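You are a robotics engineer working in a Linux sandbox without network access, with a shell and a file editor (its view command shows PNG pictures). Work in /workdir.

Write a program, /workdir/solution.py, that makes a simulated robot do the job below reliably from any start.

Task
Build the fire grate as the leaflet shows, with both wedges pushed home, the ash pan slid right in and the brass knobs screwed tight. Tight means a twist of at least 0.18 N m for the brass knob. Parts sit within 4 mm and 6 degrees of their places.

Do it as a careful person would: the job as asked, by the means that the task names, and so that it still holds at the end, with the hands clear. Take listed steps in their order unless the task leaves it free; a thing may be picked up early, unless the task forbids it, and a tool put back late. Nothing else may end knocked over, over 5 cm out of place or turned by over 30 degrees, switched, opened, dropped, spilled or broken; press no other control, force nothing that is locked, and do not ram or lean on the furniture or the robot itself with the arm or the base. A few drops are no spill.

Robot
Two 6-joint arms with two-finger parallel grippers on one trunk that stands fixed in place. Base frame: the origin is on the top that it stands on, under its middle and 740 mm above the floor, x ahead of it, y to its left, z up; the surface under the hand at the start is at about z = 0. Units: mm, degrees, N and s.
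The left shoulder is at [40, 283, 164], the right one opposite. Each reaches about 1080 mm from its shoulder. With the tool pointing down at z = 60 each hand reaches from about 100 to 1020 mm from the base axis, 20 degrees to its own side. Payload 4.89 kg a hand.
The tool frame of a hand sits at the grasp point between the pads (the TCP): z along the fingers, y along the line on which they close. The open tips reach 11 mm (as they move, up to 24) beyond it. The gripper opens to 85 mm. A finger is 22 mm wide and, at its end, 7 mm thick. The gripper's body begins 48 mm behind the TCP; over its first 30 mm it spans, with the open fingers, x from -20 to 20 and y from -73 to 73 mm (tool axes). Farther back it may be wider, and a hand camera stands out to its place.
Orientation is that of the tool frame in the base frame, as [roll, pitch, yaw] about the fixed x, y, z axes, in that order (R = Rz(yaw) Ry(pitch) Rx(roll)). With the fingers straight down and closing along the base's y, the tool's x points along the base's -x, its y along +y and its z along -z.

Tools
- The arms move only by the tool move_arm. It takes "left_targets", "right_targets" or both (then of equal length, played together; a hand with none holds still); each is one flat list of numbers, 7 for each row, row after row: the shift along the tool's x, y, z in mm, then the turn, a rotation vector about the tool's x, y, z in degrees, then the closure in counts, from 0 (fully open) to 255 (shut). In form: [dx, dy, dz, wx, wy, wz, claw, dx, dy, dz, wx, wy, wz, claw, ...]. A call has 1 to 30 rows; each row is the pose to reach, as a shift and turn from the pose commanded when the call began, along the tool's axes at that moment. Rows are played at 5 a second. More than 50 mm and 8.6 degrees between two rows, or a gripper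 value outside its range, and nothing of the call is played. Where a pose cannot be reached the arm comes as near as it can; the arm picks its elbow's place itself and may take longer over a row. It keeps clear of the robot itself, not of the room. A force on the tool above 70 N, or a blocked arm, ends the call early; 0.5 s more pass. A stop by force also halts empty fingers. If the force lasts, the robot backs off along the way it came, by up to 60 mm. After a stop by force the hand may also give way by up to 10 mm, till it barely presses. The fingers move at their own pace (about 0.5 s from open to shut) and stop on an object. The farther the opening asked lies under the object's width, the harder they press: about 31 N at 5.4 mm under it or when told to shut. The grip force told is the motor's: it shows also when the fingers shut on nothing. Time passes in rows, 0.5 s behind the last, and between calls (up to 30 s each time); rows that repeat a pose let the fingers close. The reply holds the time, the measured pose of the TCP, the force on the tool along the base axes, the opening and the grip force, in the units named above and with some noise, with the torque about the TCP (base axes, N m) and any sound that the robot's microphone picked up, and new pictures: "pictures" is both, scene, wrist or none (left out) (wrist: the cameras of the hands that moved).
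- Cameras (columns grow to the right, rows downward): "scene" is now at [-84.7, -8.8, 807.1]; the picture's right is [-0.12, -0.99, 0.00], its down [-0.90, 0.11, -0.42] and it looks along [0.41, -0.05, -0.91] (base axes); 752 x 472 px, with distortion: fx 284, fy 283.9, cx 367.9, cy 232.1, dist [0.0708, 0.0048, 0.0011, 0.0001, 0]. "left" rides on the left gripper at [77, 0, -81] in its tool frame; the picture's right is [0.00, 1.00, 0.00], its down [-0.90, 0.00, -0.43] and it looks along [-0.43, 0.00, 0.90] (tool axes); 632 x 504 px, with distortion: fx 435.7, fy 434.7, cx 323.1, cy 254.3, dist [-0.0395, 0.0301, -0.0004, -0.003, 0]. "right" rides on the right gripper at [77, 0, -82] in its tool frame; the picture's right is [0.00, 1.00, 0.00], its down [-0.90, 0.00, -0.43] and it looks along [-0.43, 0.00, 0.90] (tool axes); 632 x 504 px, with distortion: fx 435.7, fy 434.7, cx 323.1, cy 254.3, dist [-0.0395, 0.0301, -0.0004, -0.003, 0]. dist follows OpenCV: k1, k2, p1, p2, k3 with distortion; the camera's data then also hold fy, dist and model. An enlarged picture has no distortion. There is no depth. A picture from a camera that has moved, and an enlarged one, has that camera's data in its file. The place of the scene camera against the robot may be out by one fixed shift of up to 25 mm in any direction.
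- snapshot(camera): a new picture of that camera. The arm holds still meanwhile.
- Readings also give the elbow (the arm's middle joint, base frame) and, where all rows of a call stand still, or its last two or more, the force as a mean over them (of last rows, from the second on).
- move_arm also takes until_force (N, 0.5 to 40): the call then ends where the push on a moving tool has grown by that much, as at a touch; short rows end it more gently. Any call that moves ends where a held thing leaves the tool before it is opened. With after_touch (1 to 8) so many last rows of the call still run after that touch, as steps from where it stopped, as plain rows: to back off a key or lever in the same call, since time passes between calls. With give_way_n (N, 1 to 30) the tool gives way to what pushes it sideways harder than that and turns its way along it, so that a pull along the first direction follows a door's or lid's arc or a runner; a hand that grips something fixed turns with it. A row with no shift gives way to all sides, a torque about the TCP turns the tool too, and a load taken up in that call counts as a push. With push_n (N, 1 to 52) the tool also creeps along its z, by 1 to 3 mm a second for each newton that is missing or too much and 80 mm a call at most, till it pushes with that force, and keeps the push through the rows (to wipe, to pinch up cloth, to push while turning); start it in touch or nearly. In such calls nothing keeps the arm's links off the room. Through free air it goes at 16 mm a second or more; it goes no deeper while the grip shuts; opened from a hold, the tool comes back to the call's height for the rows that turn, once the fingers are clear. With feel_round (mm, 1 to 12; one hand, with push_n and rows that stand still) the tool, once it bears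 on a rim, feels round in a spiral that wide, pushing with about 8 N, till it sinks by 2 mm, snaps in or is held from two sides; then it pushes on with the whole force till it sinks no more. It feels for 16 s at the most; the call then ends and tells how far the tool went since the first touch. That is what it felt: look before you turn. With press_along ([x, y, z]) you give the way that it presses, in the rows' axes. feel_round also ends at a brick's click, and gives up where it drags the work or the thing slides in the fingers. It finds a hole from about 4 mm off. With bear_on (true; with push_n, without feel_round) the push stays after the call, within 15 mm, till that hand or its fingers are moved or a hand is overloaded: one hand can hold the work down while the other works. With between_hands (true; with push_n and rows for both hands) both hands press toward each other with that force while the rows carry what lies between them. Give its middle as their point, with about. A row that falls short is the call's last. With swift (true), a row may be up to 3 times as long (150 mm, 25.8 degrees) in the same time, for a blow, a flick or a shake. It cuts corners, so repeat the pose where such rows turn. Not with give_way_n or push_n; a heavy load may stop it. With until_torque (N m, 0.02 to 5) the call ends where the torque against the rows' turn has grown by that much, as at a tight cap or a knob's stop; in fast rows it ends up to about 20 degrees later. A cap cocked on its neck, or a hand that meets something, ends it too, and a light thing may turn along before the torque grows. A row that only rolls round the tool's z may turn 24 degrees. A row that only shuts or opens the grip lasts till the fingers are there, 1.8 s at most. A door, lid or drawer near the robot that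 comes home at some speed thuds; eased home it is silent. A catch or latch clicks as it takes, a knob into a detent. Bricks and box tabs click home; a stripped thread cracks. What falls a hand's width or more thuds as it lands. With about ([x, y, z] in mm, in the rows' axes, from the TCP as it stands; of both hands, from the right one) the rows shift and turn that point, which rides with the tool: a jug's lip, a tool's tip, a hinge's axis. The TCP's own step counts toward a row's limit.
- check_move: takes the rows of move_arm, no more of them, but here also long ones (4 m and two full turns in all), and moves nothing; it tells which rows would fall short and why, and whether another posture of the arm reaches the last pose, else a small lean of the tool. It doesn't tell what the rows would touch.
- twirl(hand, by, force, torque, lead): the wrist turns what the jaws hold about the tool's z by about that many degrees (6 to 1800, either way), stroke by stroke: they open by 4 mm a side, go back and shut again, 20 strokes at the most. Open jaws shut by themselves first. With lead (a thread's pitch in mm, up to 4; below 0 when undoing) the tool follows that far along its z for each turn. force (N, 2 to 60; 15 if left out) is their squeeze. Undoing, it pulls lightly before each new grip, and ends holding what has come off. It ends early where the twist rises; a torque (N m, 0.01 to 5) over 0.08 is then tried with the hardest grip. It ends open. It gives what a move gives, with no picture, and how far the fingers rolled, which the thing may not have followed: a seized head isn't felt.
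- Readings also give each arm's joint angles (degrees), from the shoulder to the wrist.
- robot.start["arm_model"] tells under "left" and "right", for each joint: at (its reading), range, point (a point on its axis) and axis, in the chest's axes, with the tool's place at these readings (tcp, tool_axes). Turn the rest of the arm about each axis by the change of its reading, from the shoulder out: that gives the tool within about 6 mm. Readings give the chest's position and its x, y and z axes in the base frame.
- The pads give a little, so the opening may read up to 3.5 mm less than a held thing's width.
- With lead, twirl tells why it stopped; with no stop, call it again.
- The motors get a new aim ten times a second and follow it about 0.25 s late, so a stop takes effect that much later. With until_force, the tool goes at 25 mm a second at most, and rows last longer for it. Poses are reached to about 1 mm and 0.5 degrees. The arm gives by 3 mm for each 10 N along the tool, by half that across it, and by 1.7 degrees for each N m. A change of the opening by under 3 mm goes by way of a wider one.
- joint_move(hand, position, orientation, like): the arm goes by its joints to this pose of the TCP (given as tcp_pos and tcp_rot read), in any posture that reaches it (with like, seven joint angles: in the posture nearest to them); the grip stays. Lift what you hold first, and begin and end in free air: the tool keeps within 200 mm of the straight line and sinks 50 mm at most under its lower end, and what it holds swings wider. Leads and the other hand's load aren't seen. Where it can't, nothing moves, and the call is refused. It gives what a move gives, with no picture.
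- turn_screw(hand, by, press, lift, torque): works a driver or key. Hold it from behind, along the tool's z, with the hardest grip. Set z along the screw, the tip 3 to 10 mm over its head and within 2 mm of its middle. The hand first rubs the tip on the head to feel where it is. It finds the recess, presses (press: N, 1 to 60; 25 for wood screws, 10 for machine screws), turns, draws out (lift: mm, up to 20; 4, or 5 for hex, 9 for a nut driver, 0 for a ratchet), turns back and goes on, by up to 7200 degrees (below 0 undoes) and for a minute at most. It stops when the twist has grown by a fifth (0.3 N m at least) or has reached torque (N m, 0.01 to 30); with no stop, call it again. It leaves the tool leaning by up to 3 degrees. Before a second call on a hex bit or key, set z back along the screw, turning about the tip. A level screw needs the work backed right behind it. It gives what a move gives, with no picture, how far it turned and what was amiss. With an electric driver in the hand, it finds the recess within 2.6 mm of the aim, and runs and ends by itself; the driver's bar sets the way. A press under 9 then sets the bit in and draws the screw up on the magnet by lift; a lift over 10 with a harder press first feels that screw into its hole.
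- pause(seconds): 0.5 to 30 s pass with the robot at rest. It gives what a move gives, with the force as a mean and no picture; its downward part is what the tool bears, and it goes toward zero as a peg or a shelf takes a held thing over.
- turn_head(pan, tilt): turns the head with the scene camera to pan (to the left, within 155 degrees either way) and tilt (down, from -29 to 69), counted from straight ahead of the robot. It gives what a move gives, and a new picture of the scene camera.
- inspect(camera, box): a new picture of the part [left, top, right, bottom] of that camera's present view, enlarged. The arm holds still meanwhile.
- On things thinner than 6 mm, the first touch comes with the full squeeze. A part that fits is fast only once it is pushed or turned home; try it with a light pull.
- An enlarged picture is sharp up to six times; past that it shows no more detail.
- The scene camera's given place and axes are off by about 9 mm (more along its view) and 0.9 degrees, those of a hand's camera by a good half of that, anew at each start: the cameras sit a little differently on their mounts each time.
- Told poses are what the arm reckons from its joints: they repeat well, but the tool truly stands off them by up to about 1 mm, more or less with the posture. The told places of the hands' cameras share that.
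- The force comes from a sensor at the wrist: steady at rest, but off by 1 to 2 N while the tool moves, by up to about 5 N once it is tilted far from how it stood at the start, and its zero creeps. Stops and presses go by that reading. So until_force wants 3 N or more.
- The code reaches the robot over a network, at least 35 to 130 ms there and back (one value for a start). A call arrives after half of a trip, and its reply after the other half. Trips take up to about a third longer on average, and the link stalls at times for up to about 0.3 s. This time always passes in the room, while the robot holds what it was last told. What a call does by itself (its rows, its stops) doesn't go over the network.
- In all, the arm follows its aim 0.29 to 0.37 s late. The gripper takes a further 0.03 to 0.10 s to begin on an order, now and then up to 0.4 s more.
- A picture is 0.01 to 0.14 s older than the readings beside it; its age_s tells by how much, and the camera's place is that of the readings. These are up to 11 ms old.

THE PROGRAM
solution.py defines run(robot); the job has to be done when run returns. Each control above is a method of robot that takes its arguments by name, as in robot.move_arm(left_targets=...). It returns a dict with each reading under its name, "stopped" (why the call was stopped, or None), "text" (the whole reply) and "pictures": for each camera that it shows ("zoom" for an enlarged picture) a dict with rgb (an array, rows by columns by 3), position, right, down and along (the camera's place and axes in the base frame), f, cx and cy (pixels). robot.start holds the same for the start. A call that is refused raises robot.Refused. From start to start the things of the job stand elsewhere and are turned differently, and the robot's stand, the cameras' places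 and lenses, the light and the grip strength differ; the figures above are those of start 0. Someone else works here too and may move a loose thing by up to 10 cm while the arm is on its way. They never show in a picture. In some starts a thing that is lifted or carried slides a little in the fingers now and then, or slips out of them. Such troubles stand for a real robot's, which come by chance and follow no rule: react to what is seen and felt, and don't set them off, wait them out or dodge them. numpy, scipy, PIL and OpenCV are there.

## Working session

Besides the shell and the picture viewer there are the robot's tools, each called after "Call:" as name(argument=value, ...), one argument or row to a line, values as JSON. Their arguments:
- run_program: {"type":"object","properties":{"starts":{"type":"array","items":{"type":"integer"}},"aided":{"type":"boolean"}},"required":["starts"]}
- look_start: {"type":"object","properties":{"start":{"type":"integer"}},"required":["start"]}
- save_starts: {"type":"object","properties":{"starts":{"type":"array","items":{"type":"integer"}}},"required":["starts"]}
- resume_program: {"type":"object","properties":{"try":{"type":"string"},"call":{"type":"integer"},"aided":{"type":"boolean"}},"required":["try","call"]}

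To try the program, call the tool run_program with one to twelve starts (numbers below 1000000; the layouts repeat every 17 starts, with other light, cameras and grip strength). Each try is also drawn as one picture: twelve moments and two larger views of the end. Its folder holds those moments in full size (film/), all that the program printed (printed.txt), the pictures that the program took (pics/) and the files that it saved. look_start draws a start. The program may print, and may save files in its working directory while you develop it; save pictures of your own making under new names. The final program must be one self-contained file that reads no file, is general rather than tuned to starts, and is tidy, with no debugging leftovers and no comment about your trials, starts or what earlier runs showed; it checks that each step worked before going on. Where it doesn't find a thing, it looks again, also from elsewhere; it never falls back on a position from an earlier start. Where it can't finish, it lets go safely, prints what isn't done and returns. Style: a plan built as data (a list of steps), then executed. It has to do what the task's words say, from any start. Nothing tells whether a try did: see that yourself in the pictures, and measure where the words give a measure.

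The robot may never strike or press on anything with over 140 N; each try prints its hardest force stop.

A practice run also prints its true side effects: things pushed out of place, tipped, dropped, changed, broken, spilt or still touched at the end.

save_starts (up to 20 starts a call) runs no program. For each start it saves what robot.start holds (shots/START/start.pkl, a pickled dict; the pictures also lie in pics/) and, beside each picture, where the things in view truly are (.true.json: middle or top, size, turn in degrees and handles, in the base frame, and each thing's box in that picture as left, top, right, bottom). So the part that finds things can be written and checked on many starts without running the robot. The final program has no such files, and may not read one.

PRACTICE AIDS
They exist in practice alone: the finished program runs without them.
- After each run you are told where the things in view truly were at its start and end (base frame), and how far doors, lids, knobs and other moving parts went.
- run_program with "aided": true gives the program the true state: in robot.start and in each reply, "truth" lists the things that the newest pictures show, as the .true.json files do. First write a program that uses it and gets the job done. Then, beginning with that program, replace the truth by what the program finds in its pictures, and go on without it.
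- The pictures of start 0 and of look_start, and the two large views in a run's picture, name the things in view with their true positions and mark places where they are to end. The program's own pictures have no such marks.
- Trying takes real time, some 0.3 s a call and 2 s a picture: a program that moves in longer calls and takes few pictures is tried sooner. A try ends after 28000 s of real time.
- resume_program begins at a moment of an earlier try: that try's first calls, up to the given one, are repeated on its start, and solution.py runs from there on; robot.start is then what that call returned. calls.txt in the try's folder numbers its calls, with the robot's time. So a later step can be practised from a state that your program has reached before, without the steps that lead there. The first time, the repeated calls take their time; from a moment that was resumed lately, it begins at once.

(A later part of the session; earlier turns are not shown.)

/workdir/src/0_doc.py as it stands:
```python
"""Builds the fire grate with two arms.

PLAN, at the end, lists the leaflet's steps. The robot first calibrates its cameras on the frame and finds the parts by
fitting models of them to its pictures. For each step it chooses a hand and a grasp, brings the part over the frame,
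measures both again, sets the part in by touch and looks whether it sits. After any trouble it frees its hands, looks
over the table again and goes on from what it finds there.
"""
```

Call:
run_program(
  starts=[7,9,11,15,16,18,19,21,22,25,27,29],
  aided=true,
)

```text
start 7: the program ran to its end; ended at 2694 s after 997 calls; force stops 0; side effects: none; picture: runs/019_start7/film.png
truly, at the start (base frame, mm): grate frame middle [407.0, -47.0, 44.0], turned -96.0 degrees; grate bar middle [233.0, 395.0, 20.0], turned -179.0 degrees; grate bar middle [136.0, 44.0, 20.0], turned -123.0 degrees; grate bar middle [249.0, 331.0, 20.0], turned -20.0 degrees; grate bar middle [113.0, 215.0, 20.0], turned -146.0 degrees; grate bar middle [399.0, 470.0, 20.0], turned 17.0 degrees; grate bar middle [314.0, 150.0, 20.0], turned 0.0 degrees; grate bar middle [285.0, 122.0, 20.0], turned 0.0 degrees; flat keeper middle [310.0, -371.0, 4.0], turned -90.0 degrees; bright wedge middle [384.0, -237.0, 9.0], turned -32.0 degrees; front post middle [445.0, -406.0, 69.0], turned -90.0 degrees; bright wedge middle [438.0, -306.0, 9.0], turned -120.0 degrees; front post middle [445.0, -464.0, 69.0], turned -90.0 degrees; plain rail middle [247.0, -417.0, 6.0], turned -86.0 degrees; twisted rail middle [147.0, -228.0, 6.0], turned 74.0 degrees; arched fireback middle [515.0, -360.0, 54.0], turned -90.0 degrees
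truly, at the end (base frame, mm): grate frame middle [407.0, -47.0, 44.0], turned -96.0 degrees; grate bar middle [419.0, 14.0, 63.0], turned -6.0 degrees; grate bar middle [422.0, 45.0, 63.0], turned 174.0 degrees; grate bar middle [403.0, -141.0, 63.0], turned -6.0 degrees; grate bar middle [409.0, -78.0, 63.0], turned 174.0 degrees; grate bar middle [413.0, -48.0, 63.0], turned -6.0 degrees; grate bar middle [415.0, -17.0, 63.0], turned -6.0 degrees; grate bar middle [405.0, -109.0, 63.0], turned -6.0 degrees; flat keeper middle [412.0, -48.0, 62.0], turned -96.0 degrees; bright wedge middle [445.0, -106.0, 68.0], turned 19.0 degrees; front post middle [328.0, 84.0, 83.0], turned -9.0 degrees; bright wedge middle [426.0, 74.0, 75.0], turned 83.0 degrees; front post middle [303.0, -159.0, 83.0], turned -100.0 degrees; plain rail middle [316.0, -38.0, 86.0], turned -96.0 degrees; twisted rail middle [316.0, -38.0, 132.0], turned -96.0 degrees; arched fireback middle [504.0, -57.0, 86.0], turned -96.0 degrees

start 9: the program ran to its end; ended at 1827 s after 753 calls; force stops 0; side effects: none; picture: runs/019_start9/film.png
truly, at the start (base frame, mm): grate frame middle [378.0, 42.0, 44.0], turned -90.0 degrees; grate bar middle [308.0, 417.0, 20.0], turned 56.0 degrees; grate bar middle [159.0, 244.0, 20.0], turned -83.0 degrees; grate bar middle [415.0, 373.0, 20.0], turned -110.0 degrees; grate bar middle [274.0, 319.0, 20.0], turned -3.0 degrees; grate bar middle [310.0, 255.0, 20.0], turned 4.0 degrees; grate bar middle [311.0, 212.0, 20.0], turned 8.0 degrees; flat keeper middle [303.0, -282.0, 4.0], turned -92.0 degrees; bright wedge middle [358.0, -211.0, 9.0], turned 86.0 degrees; front post middle [445.0, -306.0, 69.0], turned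 -90.0 degrees; bright wedge middle [373.0, -333.0, 9.0], turned 3.0 degrees; front post middle [445.0, -364.0, 69.0], turned -90.0 degrees; plain rail middle [101.0, -183.0, 6.0], turned 63.0 degrees; twisted rail middle [234.0, -96.0, 6.0], turned 94.0 degrees; arched fireback middle [515.0, -260.0, 54.0], turned -90.0 degrees; ash pan middle [592.0, 437.0, 14.0], turned 55.0 degrees
truly, at the end (base frame, mm): grate frame middle [378.0, 42.0, 44.0], turned -90.0 degrees; grate bar middle [383.0, 41.0, 63.0], turned 180.0 degrees; grate bar middle [383.0, 104.0, 63.0], turned 0.0 degrees; grate bar middle [383.0, 73.0, 63.0], turned 0.0 degrees; grate bar middle [383.0, -51.0, 63.0], turned 180.0 degrees; grate bar middle [383.0, -21.0, 63.0], turned 0.0 degrees; grate bar middle [384.0, 135.0, 63.0], turned 0.0 degrees; grate bar middle [384.0, 11.0, 63.0], turned 0.0 degrees; flat keeper middle [383.0, 41.0, 62.0], turned -90.0 degrees; bright wedge middle [383.0, 165.0, 75.0], turned 90.0 degrees; front post middle [286.0, -80.0, 83.0], turned -94.0 degrees; bright wedge middle [382.0, -81.0, 75.0], turned -90.0 degrees; front post middle [287.0, 164.0, 83.0], turned -3.0 degrees; plain rail middle [286.0, 42.0, 86.0], turned -90.0 degrees; twisted rail middle [287.0, 42.0, 132.0], turned 90.0 degrees; arched fireback middle [476.0, 41.0, 86.0], turned -90.0 degrees

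start 11: the program ran to its end; ended at 4163 s after 1643 calls; force stops 0; side effects: grate post on the floor; picture: runs/019_start11/film.png
truly, at the start (base frame, mm): grate frame middle [370.0, -49.0, 44.0], turned -90.0 degrees; grate bar middle [298.0, 253.0, 20.0], turned 175.0 degrees; grate bar middle [380.0, 478.0, 20.0], turned 20.0 degrees; grate bar middle [301.0, 293.0, 20.0], turned 1.0 degrees; grate bar middle [144.0, 41.0, 20.0], turned -60.0 degrees; grate bar middle [287.0, 158.0, 20.0], turned 0.0 degrees; grate bar middle [228.0, 366.0, 20.0], turned 23.0 degrees; grate bar middle [225.0, 43.0, 20.0], turned -96.0 degrees; flat keeper middle [306.0, -374.0, 4.0], turned -89.0 degrees; bright wedge middle [389.0, -219.0, 9.0], turned -156.0 degrees; front post middle [445.0, -406.0, 69.0], turned -90.0 degrees; bright wedge middle [390.0, -379.0, 9.0], turned -95.0 degrees; front post middle [445.0, -464.0, 69.0], turned -90.0 degrees; plain rail middle [260.0, -370.0, 6.0], turned -90.0 degrees; twisted rail middle [178.0, -389.0, 6.0], turned -103.0 degrees; arched fireback middle [515.0, -360.0, 54.0], turned -90.0 degrees
truly, at the end (base frame, mm): grate frame middle [370.0, -49.0, 44.0], turned -90.0 degrees; grate bar middle [376.0, -143.0, 63.0], turned 180.0 degrees; grate bar middle [375.0, -49.0, 63.0], turned 0.0 degrees; grate bar middle [376.0, 44.0, 63.0], turned 0.0 degrees; grate bar middle [376.0, -18.0, 63.0], turned 0.0 degrees; grate bar middle [375.0, 13.0, 63.0], turned 0.0 degrees; grate bar middle [376.0, -81.0, 63.0], turned 0.0 degrees; grate bar middle [376.0, -111.0, 63.0], turned -180.0 degrees; flat keeper middle [375.0, -50.0, 62.0], turned -90.0 degrees; bright wedge middle [376.0,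 -172.0, 75.0], turned -90.0 degrees; front post middle [278.0, 73.0, 83.0], turned 0.0 degrees; bright wedge middle [375.0, 74.0, 75.0], turned 90.0 degrees; plain rail middle [260.0, -370.0, 6.0], turned -90.0 degrees; twisted rail middle [178.0, -389.0, 6.0], turned -103.0 degrees; arched fireback middle [566.0, -356.0, 24.0], turned 0.0 degrees; ash pan middle [364.0, -50.0, 14.0], turned -90.0 degrees

start 15: the program ran to its end; ended at 2915 s after 1188 calls; force stops 0; side effects: none; picture: runs/019_start15/film.png
truly, at the start (base frame, mm): grate frame middle [406.0, 46.0, 44.0], turned -87.0 degrees; grate bar middle [381.0, 526.0, 20.0], turned -87.0 degrees; grate bar middle [410.0, 319.0, 20.0], turned 86.0 degrees; grate bar middle [248.0, 430.0, 20.0], turned -4.0 degrees; grate bar middle [221.0, 348.0, 20.0], turned 20.0 degrees; grate bar middle [245.0, 165.0, 20.0], turned -101.0 degrees; grate bar middle [239.0, -37.0, 20.0], turned 87.0 degrees; grate bar middle [126.0, 51.0, 20.0], turned -65.0 degrees; flat keeper middle [307.0, -257.0, 4.0], turned -101.0 degrees; bright wedge middle [381.0, -165.0, 9.0], turned -85.0 degrees; front post middle [445.0, -306.0, 69.0], turned -90.0 degrees; bright wedge middle [389.0, -287.0, 9.0], turned 137.0 degrees; front post middle [445.0, -364.0, 69.0], turned -90.0 degrees; plain rail middle [81.0, -212.0, 6.0], turned -124.0 degrees; twisted rail middle [227.0, -292.0, 6.0], turned -91.0 degrees; arched fireback middle [515.0, -260.0, 54.0], turned -90.0 degrees
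truly, at the end (base frame, mm): grate frame middle [406.0, 46.0, 44.0], turned -87.0 degrees; grate bar middle [411.0, 46.0, 63.0], turned -178.0 degrees; grate bar middle [407.0, 139.0, 63.0], turned 2.0 degrees; grate bar middle [415.0, -16.0, 63.0], turned 3.0 degrees; grate bar middle [409.0, 77.0, 63.0], turned 3.0 degrees; grate bar middle [408.0, 108.0, 63.0], turned -177.0 degrees; grate bar middle [416.0, -46.0, 63.0], turned 3.0 degrees; grate bar middle [413.0, 15.0, 63.0], turned 2.0 degrees; flat keeper middle [411.0, 46.0, 62.0], turned -88.0 degrees; bright wedge middle [417.0, -76.0, 75.0], turned -88.0 degrees; front post middle [320.0, -80.0, 83.0], turned -91.0 degrees; bright wedge middle [405.0, 169.0, 75.0], turned 92.0 degrees; front post middle [309.0, 163.0, 83.0], turned -1.0 degrees; plain rail middle [315.0, 42.0, 86.0], turned -87.0 degrees; twisted rail middle [315.0, 42.0, 132.0], turned -87.0 degrees; arched fireback middle [489.0, -235.0, 26.0], turned -77.0 degrees

start 16: the program ran to its end; ended at 1951 s after 765 calls; force stops 0; side effects: none; picture: runs/019_start16/film.png
truly, at the start (base frame, mm): grate frame middle [399.0, 68.0, 44.0], turned -93.0 degrees; grate bar middle [280.0, 290.0, 20.0], turned -14.0 degrees; grate bar middle [291.0, 490.0, 20.0], turned 12.0 degrees; grate bar middle [259.0, 412.0, 20.0], turned -15.0 degrees; grate bar middle [275.0, 353.0, 20.0], turned 8.0 degrees; grate bar middle [311.0, 563.0, 20.0], turned -165.0 degrees; grate bar middle [131.0, 57.0, 20.0], turned -7.0 degrees; grate bar middle [177.0, 154.0, 20.0], turned -154.0 degrees; flat keeper middle [266.0, -275.0, 4.0], turned -86.0 degrees; bright wedge middle [366.0, -184.0, 9.0], turned -117.0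 degrees; front post middle [445.0, -306.0, 69.0], turned -90.0 degrees; bright wedge middle [351.0, -303.0, 9.0], turned 151.0 degrees; front post middle [445.0, -364.0, 69.0], turned -90.0 degrees; plain rail middle [46.0, -193.0, 6.0], turned 106.0 degrees; twisted rail middle [183.0, -217.0, 6.0], turned -105.0 degrees; arched fireback middle [515.0, -260.0, 54.0], turned -90.0 degrees
truly, at the end (base frame, mm): grate frame middle [399.0, 68.0, 44.0], turned -93.0 degrees; grate bar middle [399.0, -25.0, 63.0], turned 177.0 degrees; grate bar middle [405.0, 99.0, 63.0], turned -3.0 degrees; grate bar middle [402.0, 37.0, 63.0], turned 177.0 degrees; grate bar middle [400.0, 6.0, 63.0], turned -3.0 degrees; grate bar middle [407.0, 130.0, 63.0], turned 177.0 degrees; grate bar middle [404.0, 68.0, 63.0], turned -3.0 degrees; grate bar middle [409.0, 161.0, 63.0], turned 177.0 degrees; flat keeper middle [404.0, 67.0, 62.0], turned -93.0 degrees; bright wedge middle [397.0, -54.0, 75.0], turned -93.0 degrees; front post middle [300.0, -48.0, 83.0], turned -96.0 degrees; bright wedge middle [411.0, 190.0, 75.0], turned 87.0 degrees; front post middle [314.0, 195.0, 83.0], turned -7.0 degrees; plain rail middle [307.0, 73.0, 86.0], turned -93.0 degrees; twisted rail middle [307.0, 73.0, 132.0], turned -93.0 degrees; arched fireback middle [552.0, -74.0, 3.0], turned -77.0 degrees

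start 18: the program ran to its end; ended at 1990 s after 829 calls; force stops 0; side effects: none; picture: runs/019_start18/film.png
truly, at the start (base frame, mm): grate frame middle [354.0, 19.0, 44.0], turned -101.0 degrees; grate bar middle [251.0, 471.0, 20.0], turned 163.0 degrees; grate bar middle [261.0, 396.0, 20.0], turned -7.0 degrees; grate bar middle [232.0, 329.0, 20.0], turned 3.0 degrees; grate bar middle [134.0, 288.0, 20.0], turned -3.0 degrees; grate bar middle [200.0, 252.0, 20.0], turned -3.0 degrees; grate bar middle [154.0, 204.0, 20.0], turned -3.0 degrees; grate bar middle [146.0, 30.0, 20.0], turned 124.0 degrees; flat keeper middle [265.0, -320.0, 4.0], turned -90.0 degrees; bright wedge middle [317.0, -221.0, 9.0], turned 125.0 degrees; front post middle [395.0, -356.0, 69.0], turned -90.0 degrees; bright wedge middle [336.0, -316.0, 9.0], turned 124.0 degrees; front post middle [395.0, -414.0, 69.0], turned -90.0 degrees; plain rail middle [205.0, -315.0, 6.0], turned 92.0 degrees; twisted rail middle [105.0, -226.0, 6.0], turned -107.0 degrees; arched fireback middle [465.0, -310.0, 54.0], turned -90.0 degrees
truly, at the end (base frame, mm): grate frame middle [354.0, 19.0, 44.0], turned -101.0 degrees; grate bar middle [359.0, 18.0, 63.0], turned -10.0 degrees; grate bar middle [376.0, 110.0, 63.0], turned -11.0 degrees; grate bar middle [371.0, 79.0, 63.0], turned 169.0 degrees; grate bar middle [353.0, -13.0, 63.0], turned -11.0 degrees; grate bar middle [348.0, -43.0, 63.0], turned -11.0 degrees; grate bar middle [342.0, -74.0, 63.0], turned -10.0 degrees; grate bar middle [365.0, 49.0, 63.0], turned 169.0 degrees; flat keeper middle [360.0, 18.0, 62.0], turned -101.0 degrees; bright wedge middle [382.0, 138.0, 75.0], turned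 76.0 degrees; front post middle [241.0, -84.0, 83.0], turned -105.0 degrees; bright wedge middle [336.0, -102.0, 75.0], turned -102.0 degrees; front post middle [286.0, 156.0, 83.0], turned -14.0 degrees; plain rail middle [264.0, 36.0, 86.0], turned -100.0 degrees; twisted rail middle [264.0, 36.0, 132.0], turned -100.0 degrees; arched fireback middle [450.0, 2.0, 86.0], turned -101.0 degrees

start 19: the program ran to its end; ended at 1598 s after 702 calls; force stops 0; side effects: none; picture: runs/019_start19/film.png
truly, at the start (base frame, mm): grate frame middle [395.0, 59.0, 44.0], turned -89.0 degrees; grate bar middle [70.0, 199.0, 20.0], turned 89.0 degrees; grate bar middle [198.0, 408.0, 20.0], turned 126.0 degrees; grate bar middle [287.0, 258.0, 20.0], turned -12.0 degrees; grate bar middle [173.0, 119.0, 20.0], turned 138.0 degrees; grate bar middle [156.0, 10.0, 20.0], turned 174.0 degrees; flat keeper middle [429.0, -464.0, 4.0], turned -178.0 degrees; bright wedge middle [367.0, -183.0, 9.0], turned 123.0 degrees; front post middle [445.0, -306.0, 69.0], turned -90.0 degrees; bright wedge middle [364.0, -284.0, 9.0], turned -65.0 degrees; front post middle [445.0, -364.0, 69.0], turned -90.0 degrees; plain rail middle [250.0, -297.0, 6.0], turned -73.0 degrees; twisted rail middle [112.0, -190.0, 6.0], turned 78.0 degrees; arched fireback middle [515.0, -260.0, 54.0], turned -90.0 degrees; ash pan middle [515.0, 415.0, 14.0], turned -84.0 degrees; brass knob middle [425.0, -126.0, 17.0], turned 178.0 degrees
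truly, at the end (base frame, mm): grate frame middle [395.0, 59.0, 44.0], turned -89.0 degrees; grate bar middle [400.0, 90.0, 63.0], turned -179.0 degrees; grate bar middle [401.0, 59.0, 63.0], turned 1.0 degrees; grate bar middle [401.0, -34.0, 63.0], turned -179.0 degrees; grate bar middle [400.0, 27.0, 63.0], turned -179.0 degrees; grate bar middle [399.0, 152.0, 63.0], turned 1.0 degrees; grate bar middle [399.0, 121.0, 63.0], turned -179.0 degrees; grate bar middle [402.0, -4.0, 63.0], turned -179.0 degrees; flat keeper middle [400.0, 59.0, 62.0], turned -89.0 degrees; bright wedge middle [401.0, -64.0, 75.0], turned -89.0 degrees; front post middle [302.0, 179.0, 83.0], turned 0.0 degrees; bright wedge middle [398.0, 182.0, 75.0], turned 91.0 degrees; front post middle [370.0, -26.0, 64.0], turned 170.0 degrees; plain rail middle [250.0, -297.0, 6.0], turned -73.0 degrees; twisted rail middle [112.0, -190.0, 6.0], turned 78.0 degrees; arched fireback middle [551.0, -60.0, 3.0], turned -79.0 degrees

start 21: the program ran to its end; ended at 3400 s after 1320 calls; force stops 0; side effects: none; picture: runs/019_start21/film.png
truly, at the start (base frame, mm): grate frame middle [323.0, -69.0, 44.0], turned 9.0 degrees; grate bar middle [95.0, 303.0, 20.0], turned -178.0 degrees; grate bar middle [232.0, 124.0, 20.0], turned 176.0 degrees; grate bar middle [222.0, 255.0, 20.0], turned 2.0 degrees; grate bar middle [287.0, 211.0, 20.0], turned 7.0 degrees; grate bar middle [266.0, 172.0, 20.0], turned -1.0 degrees; grate bar middle [462.0, 138.0, 20.0], turned 17.0 degrees; flat keeper middle [317.0, -488.0, 4.0], turned 98.0 degrees; bright wedge middle [346.0, -294.0, 9.0], turned -113.0 degrees; front post middle [445.0, -406.0, 69.0], turned -90.0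 degrees; bright wedge middle [397.0, -382.0, 9.0], turned -97.0 degrees; front post middle [445.0, -464.0, 69.0], turned -90.0 degrees; plain rail middle [260.0, -370.0, 6.0], turned -90.0 degrees; twisted rail middle [185.0, -382.0, 6.0], turned -85.0 degrees; arched fireback middle [515.0, -360.0, 54.0], turned -90.0 degrees; ash pan middle [519.0, 317.0, 14.0], turned 129.0 degrees
truly, at the end (base frame, mm): grate frame middle [323.0, -69.0, 44.0], turned 9.0 degrees; grate bar middle [354.0, -59.0, 63.0], turned 99.0 degrees; grate bar middle [323.0, -64.0, 63.0], turned -81.0 degrees; grate bar middle [261.0, -73.0, 63.0], turned 99.0 degrees; grate bar middle [292.0, -68.0, 63.0], turned 99.0 degrees; grate bar middle [384.0, -54.0, 63.0], turned -81.0 degrees; grate bar middle [415.0, -50.0, 63.0], turned -82.0 degrees; grate bar middle [231.0, -77.0, 63.0], turned 98.0 degrees; flat keeper middle [322.0, -64.0, 62.0], turned -171.0 degrees; bright wedge middle [201.0, -82.0, 75.0], turned -171.0 degrees; front post middle [217.0, -178.0, 83.0], turned 9.0 degrees; bright wedge middle [444.0, -45.0, 75.0], turned 9.0 degrees; front post middle [458.0, -141.0, 83.0], turned 9.0 degrees; plain rail middle [337.0, -159.0, 86.0], turned 9.0 degrees; twisted rail middle [190.0, -382.0, 6.0], turned -86.0 degrees; arched fireback middle [309.0, 29.0, 86.0], turned 9.0 degrees

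start 22: the program ran to its end; ended at 1686 s after 696 calls; force stops 0; side effects: none; picture: runs/019_start22/film.png
truly, at the start (base frame, mm): grate frame middle [364.0, 57.0, 44.0], turned -89.0 degrees; grate bar middle [337.0, 514.0, 20.0], turned -163.0 degrees; grate bar middle [240.0, 453.0, 20.0], turned -2.0 degrees; grate bar middle [333.0, 384.0, 20.0], turned 26.0 degrees; grate bar middle [136.0, 70.0, 20.0], turned -63.0 degrees; grate bar middle [280.0, 312.0, 20.0], turned 3.0 degrees; grate bar middle [109.0, 207.0, 20.0], turned -1.0 degrees; grate bar middle [440.0, 332.0, 20.0], turned -93.0 degrees; flat keeper middle [262.0, -246.0, 4.0], turned -91.0 degrees; bright wedge middle [314.0, -138.0, 9.0], turned -122.0 degrees; front post middle [395.0, -306.0, 69.0], turned -90.0 degrees; bright wedge middle [312.0, -341.0, 9.0], turned 112.0 degrees; front post middle [395.0, -364.0, 69.0], turned -90.0 degrees; plain rail middle [215.0, -229.0, 6.0], turned 91.0 degrees; twisted rail middle [144.0, -264.0, 6.0], turned -91.0 degrees; arched fireback middle [465.0, -260.0, 54.0], turned -90.0 degrees
truly, at the end (base frame, mm): grate frame middle [364.0, 57.0, 44.0], turned -89.0 degrees; grate bar middle [367.0, 150.0, 63.0], turned -179.0 degrees; grate bar middle [369.0, 88.0, 63.0], turned 2.0 degrees; grate bar middle [371.0, -36.0, 63.0], turned 1.0 degrees; grate bar middle [370.0, 26.0, 63.0], turned 1.0 degrees; grate bar middle [371.0, -5.0, 63.0], turned 1.0 degrees; grate bar middle [369.0, 57.0, 63.0], turned 1.0 degrees; grate bar middle [369.0, 120.0, 63.0], turned -179.0 degrees; flat keeper middle [370.0, 57.0, 62.0], turned -89.0 degrees; bright wedge middle [367.0, 180.0, 75.0], turned 91.0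 degrees; front post middle [270.0, 177.0, 83.0], turned -2.0 degrees; bright wedge middle [372.0, -66.0, 75.0], turned -89.0 degrees; front post middle [275.0, -67.0, 83.0], turned -92.0 degrees; plain rail middle [273.0, 55.0, 86.0], turned -89.0 degrees; twisted rail middle [273.0, 55.0, 132.0], turned 92.0 degrees; arched fireback middle [462.0, 59.0, 86.0], turned 91.0 degrees

start 25: the program ran to its end; ended at 4545 s after 1713 calls; force stops 0; side effects: none; picture: runs/019_start25/film.png
truly, at the start (base frame, mm): grate frame middle [380.0, 52.0, 44.0], turned -84.0 degrees; grate bar middle [165.0, 548.0, 20.0], turned 154.0 degrees; grate bar middle [430.0, 532.0, 20.0], turned 177.0 degrees; grate bar middle [263.0, 273.0, 20.0], turned -13.0 degrees; grate bar middle [331.0, 381.0, 20.0], turned -7.0 degrees; grate bar middle [336.0, 449.0, 20.0], turned -3.0 degrees; grate bar middle [123.0, 167.0, 20.0], turned 47.0 degrees; grate bar middle [285.0, 222.0, 20.0], turned 0.0 degrees; flat keeper middle [299.0, -280.0, 4.0], turned -85.0 degrees; bright wedge middle [392.0, -158.0, 9.0], turned -65.0 degrees; front post middle [445.0, -306.0, 69.0], turned -90.0 degrees; bright wedge middle [380.0, -265.0, 9.0], turned 96.0 degrees; front post middle [445.0, -364.0, 69.0], turned -90.0 degrees; plain rail middle [158.0, -397.0, 6.0], turned -91.0 degrees; twisted rail middle [176.0, -83.0, 6.0], turned 104.0 degrees; arched fireback middle [515.0, -260.0, 54.0], turned -90.0 degrees
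truly, at the end (base frame, mm): grate frame middle [380.0, 52.0, 44.0], turned -85.0 degrees; grate bar middle [386.0, 53.0, 63.0], turned -174.0 degrees; grate bar middle [391.0, -9.0, 63.0], turned -175.0 degrees; grate bar middle [394.0, -40.0, 63.0], turned 5.0 degrees; grate bar middle [379.0, 115.0, 63.0], turned 6.0 degrees; grate bar middle [376.0, 146.0, 63.0], turned -175.0 degrees; grate bar middle [382.0, 84.0, 63.0], turned 6.0 degrees; grate bar middle [389.0, 22.0, 63.0], turned 5.0 degrees; flat keeper middle [385.0, 53.0, 62.0], turned -85.0 degrees; bright wedge middle [396.0, -69.0, 75.0], turned -84.0 degrees; front post middle [300.0, -77.0, 83.0], turned -87.0 degrees; bright wedge middle [374.0, 176.0, 75.0], turned 95.0 degrees; front post middle [277.0, 165.0, 83.0], turned 2.0 degrees; plain rail middle [289.0, 44.0, 86.0], turned 96.0 degrees; twisted rail middle [289.0, 44.0, 132.0], turned 96.0 degrees; arched fireback middle [478.0, 61.0, 86.0], turned -85.0 degrees

start 27: the program ran to its end; ended at 1733 s after 756 calls; force stops 0; side effects: none; picture: runs/019_start27/film.png
truly, at the start (base frame, mm): grate frame middle [400.0, 72.0, 44.0], turned -91.0 degrees; grate bar middle [310.0, 527.0, 20.0], turned 135.0 degrees; grate bar middle [292.0, 419.0, 20.0], turned -11.0 degrees; grate bar middle [492.0, 233.0, 20.0], turned 179.0 degrees; grate bar middle [237.0, 245.0, 20.0], turned -97.0 degrees; grate bar middle [425.0, 390.0, 20.0], turned 88.0 degrees; grate bar middle [138.0, 16.0, 20.0], turned 167.0 degrees; grate bar middle [113.0, 252.0, 20.0], turned 54.0 degrees; flat keeper middle [390.0, -374.0, 4.0], turned 86.0 degrees; bright wedge middle [467.0, -178.0, 9.0], turned -125.0 degrees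; front post middle [445.0, -306.0, 69.0], turned -90.0 degrees; bright wedge middle [218.0, -265.0, 9.0], turned 96.0 degrees; front post middle [445.0, -364.0, 69.0], turned -90.0 degrees; plain rail middle [296.0, -270.0, 6.0], turned -91.0 degrees; twisted rail middle [153.0, -169.0, 6.0], turned -78.0 degrees; arched fireback middle [515.0, -260.0, 54.0], turned -90.0 degrees
truly, at the end (base frame, mm): grate frame middle [400.0, 72.0, 44.0], turned -91.0 degrees; grate bar middle [406.0, 165.0, 63.0], turned -1.0 degrees; grate bar middle [406.0, 134.0, 63.0], turned 179.0 degrees; grate bar middle [405.0, 71.0, 63.0], turned 179.0 degrees; grate bar middle [404.0, 9.0, 63.0], turned 179.0 degrees; grate bar middle [404.0, -21.0, 63.0], turned -1.0 degrees; grate bar middle [405.0, 103.0, 63.0], turned 179.0 degrees; grate bar middle [405.0, 40.0, 63.0], turned 179.0 degrees; flat keeper middle [405.0, 72.0, 62.0], turned 89.0 degrees; bright wedge middle [404.0, -51.0, 75.0], turned -91.0 degrees; front post middle [445.0, -305.0, 69.0], turned -91.0 degrees; bright wedge middle [406.0, 193.0, 75.0], turned 89.0 degrees; front post middle [445.0, -364.0, 69.0], turned -90.0 degrees; plain rail middle [296.0, -270.0, 6.0], turned -91.0 degrees; twisted rail middle [153.0, -169.0, 6.0], turned -78.0 degrees; arched fireback middle [499.0, 70.0, 86.0], turned -91.0 degrees

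start 29: the program ran to its end; ended at 1652 s after 671 calls; force stops 0; side effects: none; picture: runs/019_start29/film.png
truly, at the start (base frame, mm): grate frame middle [367.0, 32.0, 44.0], turned -89.0 degrees; grate bar middle [313.0, 434.0, 20.0], turned -178.0 degrees; grate bar middle [235.0, 543.0, 20.0], turned -160.0 degrees; grate bar middle [307.0, 400.0, 20.0], turned 1.0 degrees; grate bar middle [190.0, 132.0, 20.0], turned 82.0 degrees; grate bar middle [186.0, 322.0, 20.0], turned 94.0 degrees; grate bar middle [302.0, 353.0, 20.0], turned 10.0 degrees; grate bar middle [316.0, 274.0, 20.0], turned 22.0 degrees; flat keeper middle [307.0, -273.0, 4.0], turned -88.0 degrees; bright wedge middle [373.0, -179.0, 9.0], turned 136.0 degrees; front post middle [445.0, -306.0, 69.0], turned -90.0 degrees; bright wedge middle [395.0, -273.0, 9.0], turned -87.0 degrees; front post middle [445.0, -364.0, 69.0], turned -90.0 degrees; plain rail middle [254.0, -273.0, 6.0], turned -90.0 degrees; twisted rail middle [132.0, -179.0, 6.0], turned -65.0 degrees; arched fireback middle [515.0, -260.0, 54.0], turned -90.0 degrees
truly, at the end (base frame, mm): grate frame middle [367.0, 32.0, 44.0], turned -89.0 degrees; grate bar middle [372.0, 64.0, 63.0], turned -179.0 degrees; grate bar middle [373.0, -30.0, 63.0], turned 1.0 degrees; grate bar middle [372.0, 1.0, 63.0], turned 1.0 degrees; grate bar middle [371.0, 95.0, 63.0], turned -179.0 degrees; grate bar middle [372.0, 32.0, 63.0], turned -179.0 degrees; grate bar middle [371.0, 126.0, 63.0], turned 1.0 degrees; grate bar middle [373.0, -61.0, 63.0], turned 1.0 degrees; flat keeper middle [372.0, 32.0, 62.0], turned -89.0 degrees; bright wedge middle [371.0, 155.0, 75.0], turned 91.0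 degrees; front post middle [277.0, -91.0, 83.0], turned -92.0 degrees; bright wedge middle [374.0, -90.0, 75.0], turned -89.0 degrees; front post middle [274.0, 153.0, 83.0], turned -3.0 degrees; plain rail middle [275.0, 31.0, 86.0], turned 91.0 degrees; twisted rail middle [275.0, 32.0, 132.0], turned -89.0 degrees; arched fireback middle [465.0, 33.0, 86.0], turned 91.0 degrees
```

```bash
cd /workdir; for d in runs/019*; do echo $d $(grep -c Trouble $d/printed.txt) $(grep -h 'Not done\|Error' $d/printed.txt); done
```

```text
runs/019_start11 12 Not done: SKIP fireback Not done ['right post', 'plain rail']
runs/019_start15 12 Not done: SKIP fireback Not done []
runs/019_start16 8 Not done: SKIP fireback Not done []
runs/019_start18 8 Not done []
runs/019_start19 14 Not done: SKIP fireback Not done ['right post', 'plain rail']
runs/019_start21 11 Not done: SKIP ash pan in Not done ['twisted rail', 'left knob in']
runs/019_start22 4 Not done []
runs/019_start25 8 Not done: SKIP ash pan in Not done []
runs/019_start27 12 Not done: SKIP ash pan in Not done ['left post', 'right post']
runs/019_start29 3 Not done []
runs/019_start7 8 Not done: SKIP right wedge in Not done []
runs/019_start9 6 Not done []
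```

```bash
cd /workdir && ls && wc -l src/*.py && cat fin.sh mk.sh tr.sh pr.sh && ls runs | tail -30
```

```text
ba.py
cal.pkl
dims.py
ed.py
fin.sh
fitdims.py
meas.py
mk.sh
mont.py
mount12.pkl
off.py
old
pics
pr.sh
probe_pts.pkl
runs
shots
sim.py
solution.py
src
start0
stress.py
t.py
t40.py
t41.py
t42.py
t43.py
t44.py
t45.py
t46.py
t47.py
t48.py
t49.py
t50.py
t51.py
t52.py
t_find.py
tile.py
tr.sh
v
     7 src/0_doc.py
   143 src/a_geom.py
   101 src/b_shape.py
   136 src/c_parts.py
   275 src/d_view.py
   269 src/e_find.py
   282 src/f_rig.py
   173 src/g_survey.py
   235 src/h_plan.py
   179 src/i_hands.py
   385 src/j_job.py
    26 src/x1.py
    13 src/x10.py
    47 src/x2.py
    32 src/x3.py
    31 src/x4.py
    32 src/x5.py
    10 src/x6.py
    23 src/x7.py
    22 src/x8.py
    13 src/x9.py
    80 src/x_explore_base.py
    74 src/x_old_view.py
    69 src/y_dev.py
  2657 total
#!/bin/bash
# builds the clean solution
cd /workdir; (cat src/0_doc.py; cat src/[a-w]_*.py | grep -v '#DBG') > solution.py; python3 -c "exec(open('solution.py').read())"; wc solution.py
#!/bin/bash
# usage: mk.sh [checkpoint|-] [last step] [extra file]
cd /workdir; R=None; [ -n "$1" ] && [ "$1" != - ] && R="'/workdir/$1'"
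(cat src/[a-w]_*.py src/y_dev.py $3; echo "RESUME, LAST = $R, ${2:-99}") > solution.py; python3 -c "exec(open('solution.py').read())"
#!/bin/bash
# troubles of runs: tr.sh 015
for d in /workdir/runs/$1*; do echo "== $(basename $d)"; awk '/^CK/{ck=$0; next} /Trouble|@|found|doubt|BUG|Error|Not done|built|undone|heard|left the tool/{if(ck){print ck; ck=""}; print}' $d/printed.txt | tr -s ' ' | sed 's/; the commanded pose is now the measured one//' | cut -c1-${W:-170} | head -${N:-30}; done
#!/bin/bash
# usage: pr.sh run [from-pattern]
sed -n "/${2:-.}/,\$p" /workdir/runs/$1/printed.txt | grep -v '^ *$\|\] hardest press[^N]*N$' | grep -v '^  File\|^ *[~^]\|Traceback\|     frame \|  down \|  lifted \|: touch$' | tr -s ' ' | cut -c1-${W:-170}
010_start2
010_start3
010_start5
010_start7
011_start12
012_start12
013_start12
014_start12
015_start0
015_start14
015_start3
015_start4
016_start4
017_start0
017_start13
017_start6
017_start8
018_start13
019_start11
019_start15
019_start16
019_start18
019_start19
019_start21
019_start22
019_start25
019_start27
019_start29
019_start7
019_start9
```

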